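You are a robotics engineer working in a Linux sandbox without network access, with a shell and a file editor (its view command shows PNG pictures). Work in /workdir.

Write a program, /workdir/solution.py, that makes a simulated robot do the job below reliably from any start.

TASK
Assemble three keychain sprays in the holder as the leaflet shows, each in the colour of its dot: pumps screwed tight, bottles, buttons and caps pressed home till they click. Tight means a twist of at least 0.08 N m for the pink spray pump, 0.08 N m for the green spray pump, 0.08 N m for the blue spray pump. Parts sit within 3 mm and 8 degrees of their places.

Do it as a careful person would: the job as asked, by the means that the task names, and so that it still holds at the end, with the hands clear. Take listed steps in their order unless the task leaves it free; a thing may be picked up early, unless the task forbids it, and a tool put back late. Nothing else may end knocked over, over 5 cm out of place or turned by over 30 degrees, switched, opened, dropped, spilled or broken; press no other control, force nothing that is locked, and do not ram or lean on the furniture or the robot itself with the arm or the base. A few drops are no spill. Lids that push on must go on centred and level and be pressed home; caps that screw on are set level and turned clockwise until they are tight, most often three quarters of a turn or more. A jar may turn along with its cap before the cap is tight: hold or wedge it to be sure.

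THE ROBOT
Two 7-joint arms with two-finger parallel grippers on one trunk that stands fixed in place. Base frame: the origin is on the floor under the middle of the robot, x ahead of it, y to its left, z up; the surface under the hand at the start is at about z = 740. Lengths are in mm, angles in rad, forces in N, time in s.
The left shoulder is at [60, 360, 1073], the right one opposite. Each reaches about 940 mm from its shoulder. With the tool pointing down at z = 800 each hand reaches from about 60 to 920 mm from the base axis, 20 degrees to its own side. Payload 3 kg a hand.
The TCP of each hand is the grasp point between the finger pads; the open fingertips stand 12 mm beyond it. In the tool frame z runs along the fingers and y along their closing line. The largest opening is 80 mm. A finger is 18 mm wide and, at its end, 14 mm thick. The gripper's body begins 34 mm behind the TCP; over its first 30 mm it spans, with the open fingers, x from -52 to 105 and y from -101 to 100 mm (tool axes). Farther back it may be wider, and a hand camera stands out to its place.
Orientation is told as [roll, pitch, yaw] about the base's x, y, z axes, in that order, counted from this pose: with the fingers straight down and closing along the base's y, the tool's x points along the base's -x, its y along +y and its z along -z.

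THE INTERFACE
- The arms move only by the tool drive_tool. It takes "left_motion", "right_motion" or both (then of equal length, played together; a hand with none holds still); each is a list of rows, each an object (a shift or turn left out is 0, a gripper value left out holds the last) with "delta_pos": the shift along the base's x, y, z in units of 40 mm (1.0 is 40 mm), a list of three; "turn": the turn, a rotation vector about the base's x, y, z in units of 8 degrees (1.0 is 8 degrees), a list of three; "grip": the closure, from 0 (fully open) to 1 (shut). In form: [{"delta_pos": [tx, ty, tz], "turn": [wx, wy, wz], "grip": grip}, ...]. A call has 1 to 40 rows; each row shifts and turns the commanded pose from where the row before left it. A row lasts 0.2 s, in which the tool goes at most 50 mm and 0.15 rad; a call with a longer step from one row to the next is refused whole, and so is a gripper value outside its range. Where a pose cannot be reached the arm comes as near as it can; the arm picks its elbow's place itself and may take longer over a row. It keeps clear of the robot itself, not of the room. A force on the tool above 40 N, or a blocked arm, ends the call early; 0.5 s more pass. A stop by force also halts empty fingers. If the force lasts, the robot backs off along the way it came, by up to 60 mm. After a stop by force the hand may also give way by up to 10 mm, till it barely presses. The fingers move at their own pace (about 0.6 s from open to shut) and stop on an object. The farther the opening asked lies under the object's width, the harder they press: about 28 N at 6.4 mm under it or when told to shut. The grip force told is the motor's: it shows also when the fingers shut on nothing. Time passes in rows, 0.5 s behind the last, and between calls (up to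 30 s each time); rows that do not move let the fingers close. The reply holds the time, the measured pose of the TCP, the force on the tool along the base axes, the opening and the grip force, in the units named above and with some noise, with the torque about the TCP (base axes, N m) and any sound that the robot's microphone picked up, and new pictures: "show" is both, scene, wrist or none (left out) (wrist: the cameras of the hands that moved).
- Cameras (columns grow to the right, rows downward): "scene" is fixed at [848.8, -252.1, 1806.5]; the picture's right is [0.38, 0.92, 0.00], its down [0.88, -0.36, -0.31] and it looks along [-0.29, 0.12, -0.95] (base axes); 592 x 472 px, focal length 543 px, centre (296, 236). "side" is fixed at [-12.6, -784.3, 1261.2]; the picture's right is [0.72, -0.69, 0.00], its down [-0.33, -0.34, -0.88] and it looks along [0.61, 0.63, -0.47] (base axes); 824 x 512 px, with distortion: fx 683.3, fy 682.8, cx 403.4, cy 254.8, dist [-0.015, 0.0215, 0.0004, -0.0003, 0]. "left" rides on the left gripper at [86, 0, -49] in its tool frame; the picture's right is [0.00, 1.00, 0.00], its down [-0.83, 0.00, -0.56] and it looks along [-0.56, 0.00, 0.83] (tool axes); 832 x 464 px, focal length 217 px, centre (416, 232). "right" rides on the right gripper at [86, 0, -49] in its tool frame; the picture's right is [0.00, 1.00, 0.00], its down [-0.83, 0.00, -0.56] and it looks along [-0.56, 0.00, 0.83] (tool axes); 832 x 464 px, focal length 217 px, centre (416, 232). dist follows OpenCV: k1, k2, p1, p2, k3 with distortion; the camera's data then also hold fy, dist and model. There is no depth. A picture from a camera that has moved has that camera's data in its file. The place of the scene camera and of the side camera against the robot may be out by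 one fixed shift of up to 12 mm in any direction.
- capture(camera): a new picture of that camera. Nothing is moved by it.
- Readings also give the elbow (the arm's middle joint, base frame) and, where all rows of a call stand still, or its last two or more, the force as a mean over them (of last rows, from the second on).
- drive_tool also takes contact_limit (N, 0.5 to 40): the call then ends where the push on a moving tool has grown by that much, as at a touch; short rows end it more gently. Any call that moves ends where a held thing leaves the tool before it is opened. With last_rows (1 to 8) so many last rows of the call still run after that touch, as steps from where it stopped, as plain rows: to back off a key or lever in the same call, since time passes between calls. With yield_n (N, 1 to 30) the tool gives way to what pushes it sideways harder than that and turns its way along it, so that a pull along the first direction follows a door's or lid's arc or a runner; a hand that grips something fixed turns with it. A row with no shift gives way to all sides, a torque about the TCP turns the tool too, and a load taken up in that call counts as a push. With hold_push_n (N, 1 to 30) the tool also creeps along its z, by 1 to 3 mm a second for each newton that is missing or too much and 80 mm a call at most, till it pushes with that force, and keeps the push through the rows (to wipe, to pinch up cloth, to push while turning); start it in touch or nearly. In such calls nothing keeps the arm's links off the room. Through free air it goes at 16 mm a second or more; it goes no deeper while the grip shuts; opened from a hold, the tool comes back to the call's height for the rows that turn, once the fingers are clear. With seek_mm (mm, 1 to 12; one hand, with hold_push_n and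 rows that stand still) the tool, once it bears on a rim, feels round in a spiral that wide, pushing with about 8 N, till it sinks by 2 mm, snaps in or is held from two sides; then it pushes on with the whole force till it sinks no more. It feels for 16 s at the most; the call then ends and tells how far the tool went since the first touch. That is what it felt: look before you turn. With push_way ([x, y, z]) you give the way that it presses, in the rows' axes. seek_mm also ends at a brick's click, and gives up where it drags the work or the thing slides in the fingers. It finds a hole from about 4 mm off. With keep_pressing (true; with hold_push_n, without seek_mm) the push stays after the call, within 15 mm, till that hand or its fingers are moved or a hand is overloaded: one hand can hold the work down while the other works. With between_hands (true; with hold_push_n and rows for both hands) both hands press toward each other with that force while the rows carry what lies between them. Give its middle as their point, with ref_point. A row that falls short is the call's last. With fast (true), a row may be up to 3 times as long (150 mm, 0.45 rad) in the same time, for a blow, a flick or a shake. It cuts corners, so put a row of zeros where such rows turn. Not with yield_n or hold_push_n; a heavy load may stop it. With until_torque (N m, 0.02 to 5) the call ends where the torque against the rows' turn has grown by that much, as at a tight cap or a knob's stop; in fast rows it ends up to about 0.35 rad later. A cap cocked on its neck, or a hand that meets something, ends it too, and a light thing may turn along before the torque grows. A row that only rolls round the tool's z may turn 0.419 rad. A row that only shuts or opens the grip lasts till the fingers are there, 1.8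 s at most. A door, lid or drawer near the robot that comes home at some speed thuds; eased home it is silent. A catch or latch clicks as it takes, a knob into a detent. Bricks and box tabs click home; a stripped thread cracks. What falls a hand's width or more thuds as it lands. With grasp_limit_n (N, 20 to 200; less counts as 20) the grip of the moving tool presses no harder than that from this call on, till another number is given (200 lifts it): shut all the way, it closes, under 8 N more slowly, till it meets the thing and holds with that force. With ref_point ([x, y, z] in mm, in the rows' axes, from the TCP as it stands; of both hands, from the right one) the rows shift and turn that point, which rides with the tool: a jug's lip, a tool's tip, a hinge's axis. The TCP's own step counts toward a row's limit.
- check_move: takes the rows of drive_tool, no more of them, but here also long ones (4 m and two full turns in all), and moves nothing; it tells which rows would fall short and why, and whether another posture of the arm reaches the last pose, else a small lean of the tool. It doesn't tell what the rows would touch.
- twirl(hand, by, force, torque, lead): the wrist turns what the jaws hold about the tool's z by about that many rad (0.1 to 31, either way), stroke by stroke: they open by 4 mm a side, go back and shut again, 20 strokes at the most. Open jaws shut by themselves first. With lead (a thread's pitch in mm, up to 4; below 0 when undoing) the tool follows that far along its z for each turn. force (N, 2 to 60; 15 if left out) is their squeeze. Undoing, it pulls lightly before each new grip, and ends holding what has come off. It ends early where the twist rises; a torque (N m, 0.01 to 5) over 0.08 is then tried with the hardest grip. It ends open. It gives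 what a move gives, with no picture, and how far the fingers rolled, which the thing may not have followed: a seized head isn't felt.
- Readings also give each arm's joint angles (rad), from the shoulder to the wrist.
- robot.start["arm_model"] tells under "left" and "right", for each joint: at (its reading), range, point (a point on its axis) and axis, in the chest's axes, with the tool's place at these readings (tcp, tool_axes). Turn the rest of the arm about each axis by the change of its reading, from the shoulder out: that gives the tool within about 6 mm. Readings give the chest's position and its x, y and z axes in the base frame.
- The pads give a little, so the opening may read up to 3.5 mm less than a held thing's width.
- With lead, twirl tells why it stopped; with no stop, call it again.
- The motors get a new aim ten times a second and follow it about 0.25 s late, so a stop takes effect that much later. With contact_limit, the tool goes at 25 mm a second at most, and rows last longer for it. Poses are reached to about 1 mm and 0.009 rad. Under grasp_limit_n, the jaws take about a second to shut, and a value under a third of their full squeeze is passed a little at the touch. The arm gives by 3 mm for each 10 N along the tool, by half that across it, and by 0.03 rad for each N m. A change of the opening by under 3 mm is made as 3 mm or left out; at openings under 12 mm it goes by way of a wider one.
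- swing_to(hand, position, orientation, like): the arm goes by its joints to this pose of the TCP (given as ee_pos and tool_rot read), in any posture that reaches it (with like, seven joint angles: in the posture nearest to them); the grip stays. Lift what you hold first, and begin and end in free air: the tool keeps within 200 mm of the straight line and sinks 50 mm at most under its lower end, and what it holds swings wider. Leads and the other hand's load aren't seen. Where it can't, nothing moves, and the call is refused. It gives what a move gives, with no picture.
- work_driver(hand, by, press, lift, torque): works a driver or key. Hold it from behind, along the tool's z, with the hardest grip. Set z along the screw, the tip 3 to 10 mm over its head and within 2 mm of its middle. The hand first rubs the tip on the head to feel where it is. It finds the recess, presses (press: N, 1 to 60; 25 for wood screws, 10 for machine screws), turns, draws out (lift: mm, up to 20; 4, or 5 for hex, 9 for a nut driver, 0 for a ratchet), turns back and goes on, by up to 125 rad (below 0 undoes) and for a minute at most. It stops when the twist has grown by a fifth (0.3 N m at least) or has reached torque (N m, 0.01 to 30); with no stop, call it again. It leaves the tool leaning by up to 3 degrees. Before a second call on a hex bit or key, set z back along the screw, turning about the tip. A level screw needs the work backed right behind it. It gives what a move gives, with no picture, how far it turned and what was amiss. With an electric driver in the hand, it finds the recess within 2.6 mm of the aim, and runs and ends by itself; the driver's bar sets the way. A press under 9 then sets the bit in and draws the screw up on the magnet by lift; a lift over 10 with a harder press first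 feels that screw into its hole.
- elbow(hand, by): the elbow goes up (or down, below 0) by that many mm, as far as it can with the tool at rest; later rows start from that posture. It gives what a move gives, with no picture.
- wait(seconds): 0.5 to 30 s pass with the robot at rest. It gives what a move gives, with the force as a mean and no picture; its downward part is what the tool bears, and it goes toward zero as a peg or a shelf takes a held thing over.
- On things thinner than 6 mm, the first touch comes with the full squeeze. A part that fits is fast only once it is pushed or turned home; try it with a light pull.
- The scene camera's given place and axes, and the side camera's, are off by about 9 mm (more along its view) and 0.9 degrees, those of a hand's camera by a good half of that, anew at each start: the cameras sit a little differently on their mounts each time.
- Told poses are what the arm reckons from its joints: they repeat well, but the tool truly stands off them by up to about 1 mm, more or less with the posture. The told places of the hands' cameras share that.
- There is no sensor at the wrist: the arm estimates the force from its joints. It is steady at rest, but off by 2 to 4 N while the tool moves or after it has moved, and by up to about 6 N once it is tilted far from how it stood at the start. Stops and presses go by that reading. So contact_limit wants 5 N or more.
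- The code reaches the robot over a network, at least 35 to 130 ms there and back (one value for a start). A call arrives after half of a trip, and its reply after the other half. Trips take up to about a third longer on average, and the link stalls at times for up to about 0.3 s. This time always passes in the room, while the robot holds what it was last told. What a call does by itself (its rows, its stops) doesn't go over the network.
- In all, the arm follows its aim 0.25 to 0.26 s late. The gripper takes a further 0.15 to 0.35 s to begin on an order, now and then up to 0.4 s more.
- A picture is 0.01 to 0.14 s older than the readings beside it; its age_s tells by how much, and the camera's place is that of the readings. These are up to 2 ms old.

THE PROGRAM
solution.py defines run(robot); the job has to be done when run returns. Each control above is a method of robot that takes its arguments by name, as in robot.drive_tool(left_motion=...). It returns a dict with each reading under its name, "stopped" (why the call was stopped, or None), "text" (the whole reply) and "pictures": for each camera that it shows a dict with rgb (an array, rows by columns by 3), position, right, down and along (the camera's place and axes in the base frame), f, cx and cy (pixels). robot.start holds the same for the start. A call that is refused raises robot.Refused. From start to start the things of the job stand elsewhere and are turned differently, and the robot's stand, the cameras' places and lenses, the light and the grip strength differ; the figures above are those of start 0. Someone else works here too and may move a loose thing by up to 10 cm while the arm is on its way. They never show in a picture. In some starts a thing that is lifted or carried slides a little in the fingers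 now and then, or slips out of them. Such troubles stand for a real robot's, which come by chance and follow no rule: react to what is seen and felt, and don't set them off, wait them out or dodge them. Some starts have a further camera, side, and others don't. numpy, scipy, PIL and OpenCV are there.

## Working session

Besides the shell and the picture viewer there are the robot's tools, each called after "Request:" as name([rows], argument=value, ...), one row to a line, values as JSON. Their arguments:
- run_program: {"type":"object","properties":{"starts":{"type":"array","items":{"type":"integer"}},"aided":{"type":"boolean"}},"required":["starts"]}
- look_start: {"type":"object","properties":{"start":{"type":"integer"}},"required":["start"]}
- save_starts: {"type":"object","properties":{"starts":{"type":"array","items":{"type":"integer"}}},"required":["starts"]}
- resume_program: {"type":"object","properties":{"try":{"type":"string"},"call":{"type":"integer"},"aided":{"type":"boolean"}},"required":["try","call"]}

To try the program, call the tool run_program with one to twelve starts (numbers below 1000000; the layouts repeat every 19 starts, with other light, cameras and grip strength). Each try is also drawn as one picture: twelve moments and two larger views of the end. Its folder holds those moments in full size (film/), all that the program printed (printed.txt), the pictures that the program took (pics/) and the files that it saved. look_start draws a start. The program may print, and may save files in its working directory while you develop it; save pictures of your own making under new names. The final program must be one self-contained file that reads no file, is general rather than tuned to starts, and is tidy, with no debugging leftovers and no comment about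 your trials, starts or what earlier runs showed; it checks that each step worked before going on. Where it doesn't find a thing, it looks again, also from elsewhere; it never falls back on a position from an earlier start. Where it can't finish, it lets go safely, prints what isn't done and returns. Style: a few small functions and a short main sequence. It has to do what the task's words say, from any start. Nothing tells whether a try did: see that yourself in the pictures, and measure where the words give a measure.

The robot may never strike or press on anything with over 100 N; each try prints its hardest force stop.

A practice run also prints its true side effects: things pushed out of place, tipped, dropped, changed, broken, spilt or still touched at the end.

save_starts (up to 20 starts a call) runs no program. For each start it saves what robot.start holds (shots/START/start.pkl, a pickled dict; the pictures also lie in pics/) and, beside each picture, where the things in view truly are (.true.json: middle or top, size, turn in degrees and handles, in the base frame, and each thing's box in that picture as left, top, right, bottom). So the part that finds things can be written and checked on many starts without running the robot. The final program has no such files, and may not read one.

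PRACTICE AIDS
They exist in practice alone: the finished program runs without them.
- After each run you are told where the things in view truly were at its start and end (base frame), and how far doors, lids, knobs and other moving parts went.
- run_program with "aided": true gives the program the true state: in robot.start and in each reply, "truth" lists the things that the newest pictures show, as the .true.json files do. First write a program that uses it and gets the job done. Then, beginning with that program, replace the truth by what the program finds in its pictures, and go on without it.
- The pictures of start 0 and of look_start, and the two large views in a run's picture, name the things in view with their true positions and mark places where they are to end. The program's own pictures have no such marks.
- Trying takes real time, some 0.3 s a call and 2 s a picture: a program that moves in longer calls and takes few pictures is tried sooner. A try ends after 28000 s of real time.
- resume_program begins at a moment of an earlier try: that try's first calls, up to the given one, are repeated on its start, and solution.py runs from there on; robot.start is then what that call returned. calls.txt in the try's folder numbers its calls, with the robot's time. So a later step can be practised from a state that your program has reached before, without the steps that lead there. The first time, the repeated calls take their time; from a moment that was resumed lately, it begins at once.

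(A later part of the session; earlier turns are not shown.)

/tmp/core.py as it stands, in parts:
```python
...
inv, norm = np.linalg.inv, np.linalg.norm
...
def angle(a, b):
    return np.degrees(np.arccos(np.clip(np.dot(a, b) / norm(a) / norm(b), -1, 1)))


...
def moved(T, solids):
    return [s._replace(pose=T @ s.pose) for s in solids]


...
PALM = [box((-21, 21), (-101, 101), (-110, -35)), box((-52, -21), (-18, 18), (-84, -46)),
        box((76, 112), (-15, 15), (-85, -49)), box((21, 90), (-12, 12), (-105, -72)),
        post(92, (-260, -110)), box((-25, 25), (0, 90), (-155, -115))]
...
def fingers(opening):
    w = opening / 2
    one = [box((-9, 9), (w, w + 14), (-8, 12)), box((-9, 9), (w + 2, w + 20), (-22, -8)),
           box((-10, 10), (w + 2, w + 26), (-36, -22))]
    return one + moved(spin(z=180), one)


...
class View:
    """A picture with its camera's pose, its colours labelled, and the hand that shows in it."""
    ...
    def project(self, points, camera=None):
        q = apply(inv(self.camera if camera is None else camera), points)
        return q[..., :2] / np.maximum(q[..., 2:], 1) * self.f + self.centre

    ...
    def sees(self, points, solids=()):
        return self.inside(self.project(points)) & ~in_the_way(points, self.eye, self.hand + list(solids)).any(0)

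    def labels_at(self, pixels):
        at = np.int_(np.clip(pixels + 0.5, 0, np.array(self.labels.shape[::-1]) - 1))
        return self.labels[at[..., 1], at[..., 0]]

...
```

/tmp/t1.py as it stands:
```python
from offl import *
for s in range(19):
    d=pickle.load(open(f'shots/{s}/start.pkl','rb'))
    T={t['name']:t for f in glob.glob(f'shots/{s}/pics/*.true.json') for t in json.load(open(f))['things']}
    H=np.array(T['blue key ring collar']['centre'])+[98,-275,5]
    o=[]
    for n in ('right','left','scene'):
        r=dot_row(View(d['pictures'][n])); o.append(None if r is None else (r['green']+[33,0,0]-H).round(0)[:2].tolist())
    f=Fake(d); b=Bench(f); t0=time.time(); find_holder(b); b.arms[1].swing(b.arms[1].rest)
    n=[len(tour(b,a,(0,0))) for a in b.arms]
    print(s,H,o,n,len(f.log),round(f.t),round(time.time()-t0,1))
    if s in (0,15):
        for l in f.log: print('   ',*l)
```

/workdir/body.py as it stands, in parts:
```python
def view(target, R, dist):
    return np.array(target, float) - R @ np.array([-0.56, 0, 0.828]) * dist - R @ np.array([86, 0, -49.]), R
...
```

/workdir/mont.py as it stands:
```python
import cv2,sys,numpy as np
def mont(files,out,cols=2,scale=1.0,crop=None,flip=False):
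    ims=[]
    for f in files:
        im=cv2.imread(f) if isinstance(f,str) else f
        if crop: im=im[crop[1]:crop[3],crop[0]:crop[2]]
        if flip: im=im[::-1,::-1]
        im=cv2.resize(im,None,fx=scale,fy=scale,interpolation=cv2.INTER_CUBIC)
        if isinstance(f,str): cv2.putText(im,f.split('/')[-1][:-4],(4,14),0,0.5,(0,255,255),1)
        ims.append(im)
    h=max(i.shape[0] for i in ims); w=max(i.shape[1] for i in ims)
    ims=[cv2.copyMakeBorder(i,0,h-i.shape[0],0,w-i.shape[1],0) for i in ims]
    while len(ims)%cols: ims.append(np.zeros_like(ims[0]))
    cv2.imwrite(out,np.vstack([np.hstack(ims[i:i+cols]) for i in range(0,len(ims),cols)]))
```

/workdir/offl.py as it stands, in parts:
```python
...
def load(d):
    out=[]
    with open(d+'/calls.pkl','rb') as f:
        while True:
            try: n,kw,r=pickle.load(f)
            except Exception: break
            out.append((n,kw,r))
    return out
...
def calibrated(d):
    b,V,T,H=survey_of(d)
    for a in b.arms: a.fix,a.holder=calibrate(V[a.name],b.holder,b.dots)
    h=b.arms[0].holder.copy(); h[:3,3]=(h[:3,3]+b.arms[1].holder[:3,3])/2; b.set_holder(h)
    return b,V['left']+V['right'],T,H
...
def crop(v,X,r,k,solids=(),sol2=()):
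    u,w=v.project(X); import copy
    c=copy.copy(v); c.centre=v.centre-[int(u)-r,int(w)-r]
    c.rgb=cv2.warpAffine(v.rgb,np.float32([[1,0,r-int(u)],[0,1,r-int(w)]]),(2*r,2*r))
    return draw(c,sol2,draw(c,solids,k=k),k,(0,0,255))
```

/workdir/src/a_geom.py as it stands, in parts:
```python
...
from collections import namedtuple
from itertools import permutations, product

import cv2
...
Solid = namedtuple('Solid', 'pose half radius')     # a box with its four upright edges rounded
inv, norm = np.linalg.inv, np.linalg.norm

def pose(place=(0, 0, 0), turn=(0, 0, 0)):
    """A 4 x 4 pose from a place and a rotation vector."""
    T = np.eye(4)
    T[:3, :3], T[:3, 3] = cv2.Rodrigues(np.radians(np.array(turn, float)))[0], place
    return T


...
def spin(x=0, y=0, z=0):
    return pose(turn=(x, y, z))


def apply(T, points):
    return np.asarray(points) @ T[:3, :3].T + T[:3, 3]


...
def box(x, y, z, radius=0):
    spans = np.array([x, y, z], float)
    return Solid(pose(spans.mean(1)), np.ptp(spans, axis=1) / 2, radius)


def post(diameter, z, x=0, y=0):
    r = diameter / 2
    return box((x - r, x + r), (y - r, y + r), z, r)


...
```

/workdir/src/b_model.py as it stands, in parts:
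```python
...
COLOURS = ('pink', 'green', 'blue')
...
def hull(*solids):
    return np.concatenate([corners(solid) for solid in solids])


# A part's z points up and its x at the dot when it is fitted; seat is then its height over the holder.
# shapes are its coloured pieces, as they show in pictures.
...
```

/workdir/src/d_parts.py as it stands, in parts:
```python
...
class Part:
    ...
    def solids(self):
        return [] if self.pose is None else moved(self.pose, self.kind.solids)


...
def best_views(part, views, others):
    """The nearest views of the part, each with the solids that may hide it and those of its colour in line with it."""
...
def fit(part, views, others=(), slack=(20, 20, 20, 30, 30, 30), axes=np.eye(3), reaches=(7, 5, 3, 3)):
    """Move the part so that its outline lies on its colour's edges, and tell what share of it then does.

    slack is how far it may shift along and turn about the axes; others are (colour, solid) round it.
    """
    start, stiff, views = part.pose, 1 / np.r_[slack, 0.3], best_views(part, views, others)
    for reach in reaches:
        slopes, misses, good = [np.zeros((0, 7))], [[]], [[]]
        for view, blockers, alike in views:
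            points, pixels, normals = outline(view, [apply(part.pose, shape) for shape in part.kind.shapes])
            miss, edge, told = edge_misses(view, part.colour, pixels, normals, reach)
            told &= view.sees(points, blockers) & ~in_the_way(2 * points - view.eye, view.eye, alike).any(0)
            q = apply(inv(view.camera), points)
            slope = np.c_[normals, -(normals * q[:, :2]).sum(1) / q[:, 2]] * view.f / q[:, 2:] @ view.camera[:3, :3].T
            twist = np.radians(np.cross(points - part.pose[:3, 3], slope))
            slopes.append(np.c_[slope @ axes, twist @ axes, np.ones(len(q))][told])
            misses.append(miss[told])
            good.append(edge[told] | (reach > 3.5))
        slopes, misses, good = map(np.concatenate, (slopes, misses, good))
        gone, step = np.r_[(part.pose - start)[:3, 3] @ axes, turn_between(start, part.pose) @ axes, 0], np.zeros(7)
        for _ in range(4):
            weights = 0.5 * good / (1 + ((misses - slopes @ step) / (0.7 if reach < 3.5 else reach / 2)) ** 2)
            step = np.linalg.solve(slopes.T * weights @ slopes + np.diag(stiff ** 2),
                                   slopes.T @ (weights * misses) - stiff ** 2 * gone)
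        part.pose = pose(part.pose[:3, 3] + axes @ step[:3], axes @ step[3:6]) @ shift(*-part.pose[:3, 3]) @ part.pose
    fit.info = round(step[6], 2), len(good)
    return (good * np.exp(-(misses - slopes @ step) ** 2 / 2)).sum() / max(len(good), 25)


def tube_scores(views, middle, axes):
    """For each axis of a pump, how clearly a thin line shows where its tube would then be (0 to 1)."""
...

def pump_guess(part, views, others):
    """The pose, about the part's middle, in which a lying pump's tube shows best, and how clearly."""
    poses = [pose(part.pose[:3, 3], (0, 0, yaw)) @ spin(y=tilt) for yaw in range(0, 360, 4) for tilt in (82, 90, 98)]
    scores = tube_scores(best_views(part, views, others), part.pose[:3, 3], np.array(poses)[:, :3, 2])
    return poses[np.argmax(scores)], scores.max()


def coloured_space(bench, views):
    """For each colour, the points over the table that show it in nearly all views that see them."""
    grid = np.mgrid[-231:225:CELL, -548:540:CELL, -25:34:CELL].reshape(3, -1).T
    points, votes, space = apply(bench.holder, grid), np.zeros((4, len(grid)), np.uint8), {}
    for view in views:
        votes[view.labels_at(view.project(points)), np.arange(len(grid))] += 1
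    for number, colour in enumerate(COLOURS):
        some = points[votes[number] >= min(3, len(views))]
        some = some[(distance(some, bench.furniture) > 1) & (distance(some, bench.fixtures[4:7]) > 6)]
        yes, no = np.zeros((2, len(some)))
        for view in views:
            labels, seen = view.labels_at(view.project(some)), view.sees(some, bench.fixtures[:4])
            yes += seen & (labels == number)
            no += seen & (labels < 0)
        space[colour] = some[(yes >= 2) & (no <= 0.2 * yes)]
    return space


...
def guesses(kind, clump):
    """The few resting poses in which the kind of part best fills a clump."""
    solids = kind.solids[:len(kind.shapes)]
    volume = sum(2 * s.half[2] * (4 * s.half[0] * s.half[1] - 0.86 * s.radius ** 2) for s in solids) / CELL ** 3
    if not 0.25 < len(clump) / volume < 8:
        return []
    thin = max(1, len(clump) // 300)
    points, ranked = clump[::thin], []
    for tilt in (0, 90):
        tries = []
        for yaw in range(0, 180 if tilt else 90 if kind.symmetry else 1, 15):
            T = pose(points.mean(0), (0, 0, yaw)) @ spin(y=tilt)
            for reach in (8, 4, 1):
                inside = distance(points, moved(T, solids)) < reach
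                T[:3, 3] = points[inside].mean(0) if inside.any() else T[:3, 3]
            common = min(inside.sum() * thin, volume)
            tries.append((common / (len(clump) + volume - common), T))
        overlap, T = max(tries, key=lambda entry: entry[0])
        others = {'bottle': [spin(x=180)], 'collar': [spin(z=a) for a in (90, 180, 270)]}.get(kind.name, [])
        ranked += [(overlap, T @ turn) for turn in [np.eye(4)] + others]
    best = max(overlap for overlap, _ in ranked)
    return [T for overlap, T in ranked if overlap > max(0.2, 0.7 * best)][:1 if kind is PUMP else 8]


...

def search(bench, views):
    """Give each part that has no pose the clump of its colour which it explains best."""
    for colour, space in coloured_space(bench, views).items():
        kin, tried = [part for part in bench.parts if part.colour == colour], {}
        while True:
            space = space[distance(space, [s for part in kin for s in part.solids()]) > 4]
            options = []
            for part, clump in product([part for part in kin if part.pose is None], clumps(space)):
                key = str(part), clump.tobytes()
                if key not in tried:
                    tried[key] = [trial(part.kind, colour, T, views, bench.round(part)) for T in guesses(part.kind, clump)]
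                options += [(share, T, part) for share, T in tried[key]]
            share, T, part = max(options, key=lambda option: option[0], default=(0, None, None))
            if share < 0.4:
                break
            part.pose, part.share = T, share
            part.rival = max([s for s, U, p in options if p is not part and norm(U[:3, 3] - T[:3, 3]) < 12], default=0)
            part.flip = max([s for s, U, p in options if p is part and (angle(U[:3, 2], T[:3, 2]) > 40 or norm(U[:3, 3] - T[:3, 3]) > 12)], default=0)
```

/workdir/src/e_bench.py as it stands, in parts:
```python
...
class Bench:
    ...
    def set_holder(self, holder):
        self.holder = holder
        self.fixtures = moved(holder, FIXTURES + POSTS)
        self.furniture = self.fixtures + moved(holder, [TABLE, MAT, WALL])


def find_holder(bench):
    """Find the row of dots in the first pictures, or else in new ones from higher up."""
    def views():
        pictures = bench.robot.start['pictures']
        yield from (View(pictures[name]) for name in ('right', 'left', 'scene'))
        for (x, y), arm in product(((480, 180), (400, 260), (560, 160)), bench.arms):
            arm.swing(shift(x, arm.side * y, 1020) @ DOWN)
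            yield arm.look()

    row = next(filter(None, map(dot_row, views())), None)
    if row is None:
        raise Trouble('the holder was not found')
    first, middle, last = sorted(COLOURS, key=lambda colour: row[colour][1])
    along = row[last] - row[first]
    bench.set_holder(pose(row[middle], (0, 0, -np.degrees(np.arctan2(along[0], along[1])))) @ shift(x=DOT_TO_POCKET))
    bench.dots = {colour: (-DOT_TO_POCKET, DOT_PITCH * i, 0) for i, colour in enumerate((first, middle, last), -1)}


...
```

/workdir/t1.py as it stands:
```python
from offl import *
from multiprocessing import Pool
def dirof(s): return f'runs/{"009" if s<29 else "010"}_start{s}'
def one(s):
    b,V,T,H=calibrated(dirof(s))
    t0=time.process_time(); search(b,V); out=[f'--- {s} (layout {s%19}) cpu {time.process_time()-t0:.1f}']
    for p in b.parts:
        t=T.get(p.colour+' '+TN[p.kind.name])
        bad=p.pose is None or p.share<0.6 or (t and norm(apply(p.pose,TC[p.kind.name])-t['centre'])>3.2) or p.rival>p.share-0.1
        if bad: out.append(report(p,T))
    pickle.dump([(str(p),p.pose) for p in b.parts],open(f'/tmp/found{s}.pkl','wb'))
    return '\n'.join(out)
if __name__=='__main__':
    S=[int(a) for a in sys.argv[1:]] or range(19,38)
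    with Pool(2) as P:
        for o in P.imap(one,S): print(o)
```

View /workdir/v/a.png

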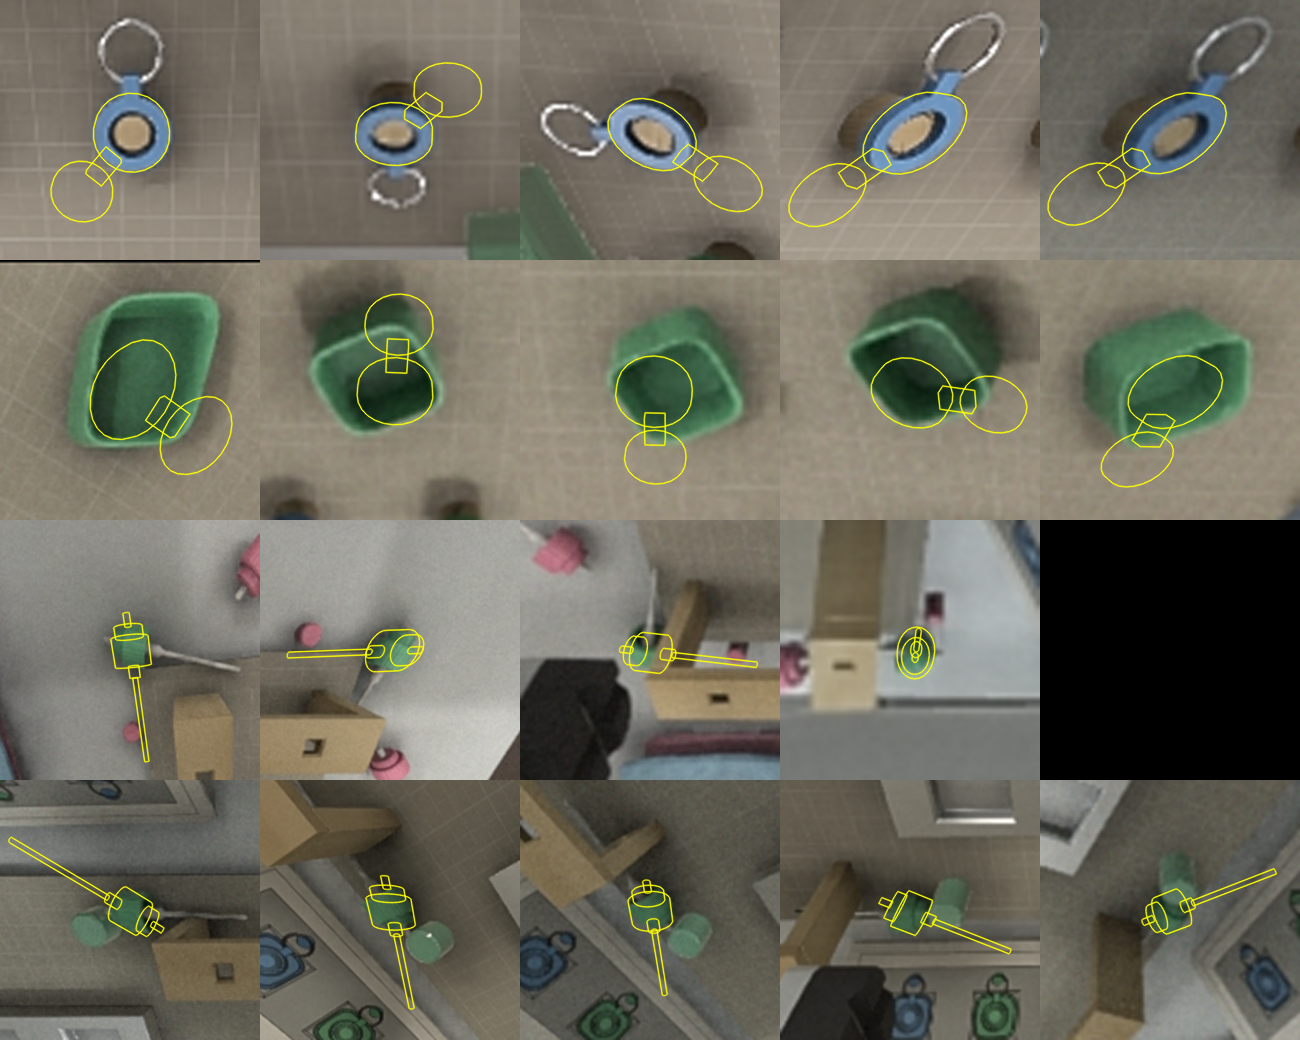

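```bash
cd /workdir && python - <<'E'
s=open('src/d_parts.py').read()
i=s.index("def pump_guess"); j=s.index("def coloured_space")
s=s[:i]+'''def variants(part, views, others):
    """The poses about the part's middle that its main piece cannot tell apart, each with what else speaks for it."""
    T, middle = part.pose, part.pose[:3, 3]
    if part.kind is PUMP:
        poses = np.array([pose(middle, (0, 0, yaw)) @ spin(y=tilt) for yaw in range(0, 360, 4) for tilt in (90, 80, 100)])
        scores = tube_scores(best_views(part, views, others), middle, poses[:, :3, 2]).reshape(-1, 3) * (1, 0.8, 0.8)
        best = scores.max(1)
        peaks = np.flatnonzero(best == ndimage.maximum_filter1d(best, 15, mode='wrap'))
        return [(poses[3 * i + scores[i].argmax()], 0.4 * min(best[i], 0.8) - 0.2) for i in sorted(peaks, key=best.item)[-3:]]
    if part.kind is COLLAR:
        poses = [T @ spin(z=yaw) for yaw in range(0, 360, 5)]
        tabs = np.array([apply(U, list(product((15, 17, 19), (-2, 0, 2), [0]))) for U in poses])
        cover = [(view.labels_at(view.project(tabs)) == COLOURS.index(part.colour)).mean(1) for view in views]
        return [(poses[np.argmax(np.sum(cover, axis=0))], 0)]
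    return [(T, 0)] + [(T @ spin(x=180), 0)] * (part.kind is BOTTLE)


def trial(part, guess, views, others):
    """How well the part, near a guessed pose, explains the views, and its pose then."""
    part, results = Part(part.kind, part.colour, guess), []
    if part.kind in (PUMP, COLLAR):
        fit(part, views, others, slack=(20, 20, 20, 1, 1, 1), reaches=(7, 4))
    for part.pose, bonus in variants(part, views, others):
        share = fit(part, views, others, slack=(20, 20, 20) + (2 if part.kind is PUMP else 10,) * 3)
        results.append((share + bonus, part.pose))
    return max(results, key=first)


'''+s[j:]
i=s.index("        others = {'bottle'"); j=s.index("def search")
s=s[:i]+'''        ranked.append(max(tries, key=first))
    best = max(ranked, key=first)[0]
    return [T for overlap, T in ranked if overlap > max(0.2, 0.7 * best)][:1 if kind is PUMP else 2]


'''+s[j:]
s=s.replace("        overlap, T = max(tries, key=lambda entry: entry[0])\n","")
s=s.replace("trial(part.kind, colour, T, views","trial(part, T, views").replace("key=lambda option: option[0]","key=first")
s=s.replace("/ max(len(good), 25)","/ (len(good) + 25)").replace("if share < 0.4:","if share < 0.33:")
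open('src/d_parts.py','w').write(s)
s=open('src/a_geom.py').read()
s=s.replace("from itertools import permutations, product\n","from dataclasses import dataclass\nfrom functools import cache\nfrom itertools import permutations, product\nfrom operator import itemgetter\n")
s=s.replace("inv, norm = np.linalg.inv, np.linalg.norm","inv, norm, first = np.linalg.inv, np.linalg.norm, itemgetter(0)")
open('src/a_geom.py','w').write(s)
s=open('src/b_model.py').read()
i=s.index("# A part's z points"); j=s.index("KINDS =")
s=s[:i]+'''@dataclass(eq=False)
class Kind:
    """A kind of part. When it is fitted, its z points up and its x at the dot."""
    name: str
    solids: list
    shapes: list        # its coloured pieces, as they show in pictures
    seat: float         # its height over the holder when it is fitted
    tips: float         # how far down its z the fingertips reach when they fit it
    split: float        # how far up its z the fingers reach that pass it to the other hand
    pushes: tuple = ()  # the steps of force (N) that make it click
    square: bool = False
    faces_dot: bool = False

    @property
    def width(self):
        return 2 * self.solids[0].half[1]


BUMPER = Kind('bumper', [box((-20, 20), (-20, 20), (-11, 11), 9)], [hull(box((-20, 20), (-20, 20), (-11, 11), 9))],
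              seat=2, tips=2, split=0, square=True)
BOTTLE = Kind('bottle', [box((-17, 17), (-17, 17), (-32, 30), 6), post(14, (30, 51))],
              [hull(box((-17, 17), (-17, 17), (-32, 24), 6), post(18, (30, 32))), hull(post(14, (30, 51)))],
              seat=25.5, tips=7, split=-9, pushes=(20, 8), square=True)
COLLAR = Kind('collar', [post(26, (-2.5, 2.5)), box((10, 21), (-3.5, 3.5), (-2, 2)), post(22, (-1.5, 1.5), 28)],
              [hull(post(26, (-2.5, 2.5))), hull(box((10, 21), (-3, 3), (-1.5, 1.5)))],
              seat=63, tips=-3, split=None, faces_dot=True)
PUMP = Kind('pump', [post(24, (-8, 8)), post(18, (8, 14)), post(4, (14, 21)), post(7, (-15, -8)), post(3.3, (-71, -15))],
            [hull(post(24, (-8, 8))), hull(post(18, (8, 14)))], seat=73, tips=-4, split=-20)
BUTTON = Kind('button', [post(13, (-6.5, 6.5))], [hull(post(13, (-6.5, 5.5)), post(11, (5.5, 6.5)))],
              seat=94, tips=-4, split=0, pushes=(5, 5), faces_dot=True)
CAP = Kind('cap', [post(22, (-12, 12))], [hull(post(22, (-12, 10)), post(18, (10, 12)))],
           seat=93, tips=-2, split=0, pushes=(5, 5))
'''+s[j:]
open('src/b_model.py','w').write(s)
s=open('src/d_parts.py').read()
s=s.replace("90 if kind.symmetry else 1","90 if kind.square else 1")
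open('src/d_parts.py','w').write(s)
s=open('src/e_bench.py').read()
s=s.replace("""    first, middle, last = sorted(COLOURS, key=lambda colour: row[colour][1])
    along = row[last] - row[first]
    bench.set_holder(pose(row[middle],""","""    order = sorted(COLOURS, key=lambda colour: row[colour][1])
    along = row[order[2]] - row[order[0]]
    bench.set_holder(pose(row[order[1]],""").replace("enumerate((first, middle, last), -1)","enumerate(order, -1)")
open('src/e_bench.py','w').write(s)
E
sed -i 's/p.share<0.6/p.share<0.48/; s/p.rival>p.share-0.1/p.rival>p.share-0.08/' t1.py
export OMP_NUM_THREADS=1 OPENBLAS_NUM_THREADS=1; python t1.py
```

```text
--- 19 (layout 0) cpu 5.1
--- 20 (layout 1) cpu 5.0
--- 21 (layout 2) cpu 4.6
--- 22 (layout 3) cpu 4.8
--- 23 (layout 4) cpu 4.9
--- 24 (layout 5) cpu 5.4
--- 25 (layout 6) cpu 4.9
--- 26 (layout 7) cpu 5.1
--- 27 (layout 8) cpu 5.4
--- 28 (layout 9) cpu 6.1
--- 29 (layout 10) cpu 5.2
--- 30 (layout 11) cpu 4.8
--- 31 (layout 12) cpu 5.1
blue pump     sh 0.85 riv 0.56 flip 0.41 err [ 1.   0.1 -3.1] tilt 88/90
--- 32 (layout 13) cpu 5.1
--- 33 (layout 14) cpu 4.5
--- 34 (layout 15) cpu 5.0
green pump    sh 0.80 riv 0.60 flip 0.46 err [-2.8 -1.8 -1.1] tilt 89/90
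--- 35 (layout 16) cpu 5.0
--- 36 (layout 17) cpu 5.2
--- 37 (layout 18) cpu 5.0
```

```bash
cd /workdir && cat > t4.py <<'E'
from offl import *
cals=pickle.load(open('cal_s0.pkl','rb'))
L=pickle.load(open('runs/002_start0/log.pkl','rb'))+[l for l in pickle.load(open('runs/003_start0/log.pkl','rb')) if l['tag']!='hand']
V=[]
for l in L:
    c=cals[l['cam']]; v=View(l['pic'],pose(c[:3],np.degrees(c[3:6]))); v.centre+=.5; V.append(v)
b,SV,T,H=calibrated('runs/009_start19')
for v in V: 
    tool=v.told@inv(b.arms[0].mount); v.hand=moved(tool,PALM[:1]+fingers(80))
F=dict(pickle.load(open(f'/tmp/found19.pkl','rb')))
ims=[]
for name in ('pink button','green button','blue button','blue cap','pink cap'):
    X=F[name][:3,3]; print(name,X,angle(F[name][:3,2],(0,0,1)))
    vs=sorted([v for v in V if v.sees(X[None],b.fixtures[:8])[0]],key=lambda v:norm(v.eye-X))[:6]
    for v in vs:
        d=apply(inv(v.camera),X)[2]; r=int((14 if 'but' in name else 22)*217/d); print(int(norm(v.eye-X)),end=' ')
        ims.append(crop(v,X,r,100/r))
    print()
mont(ims,'v/a.png',cols=6)
E
python t4.py
```

```text
pink button [ 558.55 -158.96  754.36] 2.0981344040996603
101 103 202 202 204 206 
green button [ 716.09 -451.16  746.14] 91.49134617594582
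278 359 383 393 419 437 
blue button [ 744.4  -183.67  754.21] 2.7471839830434344
202 264 265 269 274 280 
blue cap [ 511.98 -113.47  759.7 ] 4.691994757701537
64 79 154 157 174 181 
pink cap [ 635.98 -435.5   759.08] 1.8058862602106098
205 237 335 352 379 409 
```

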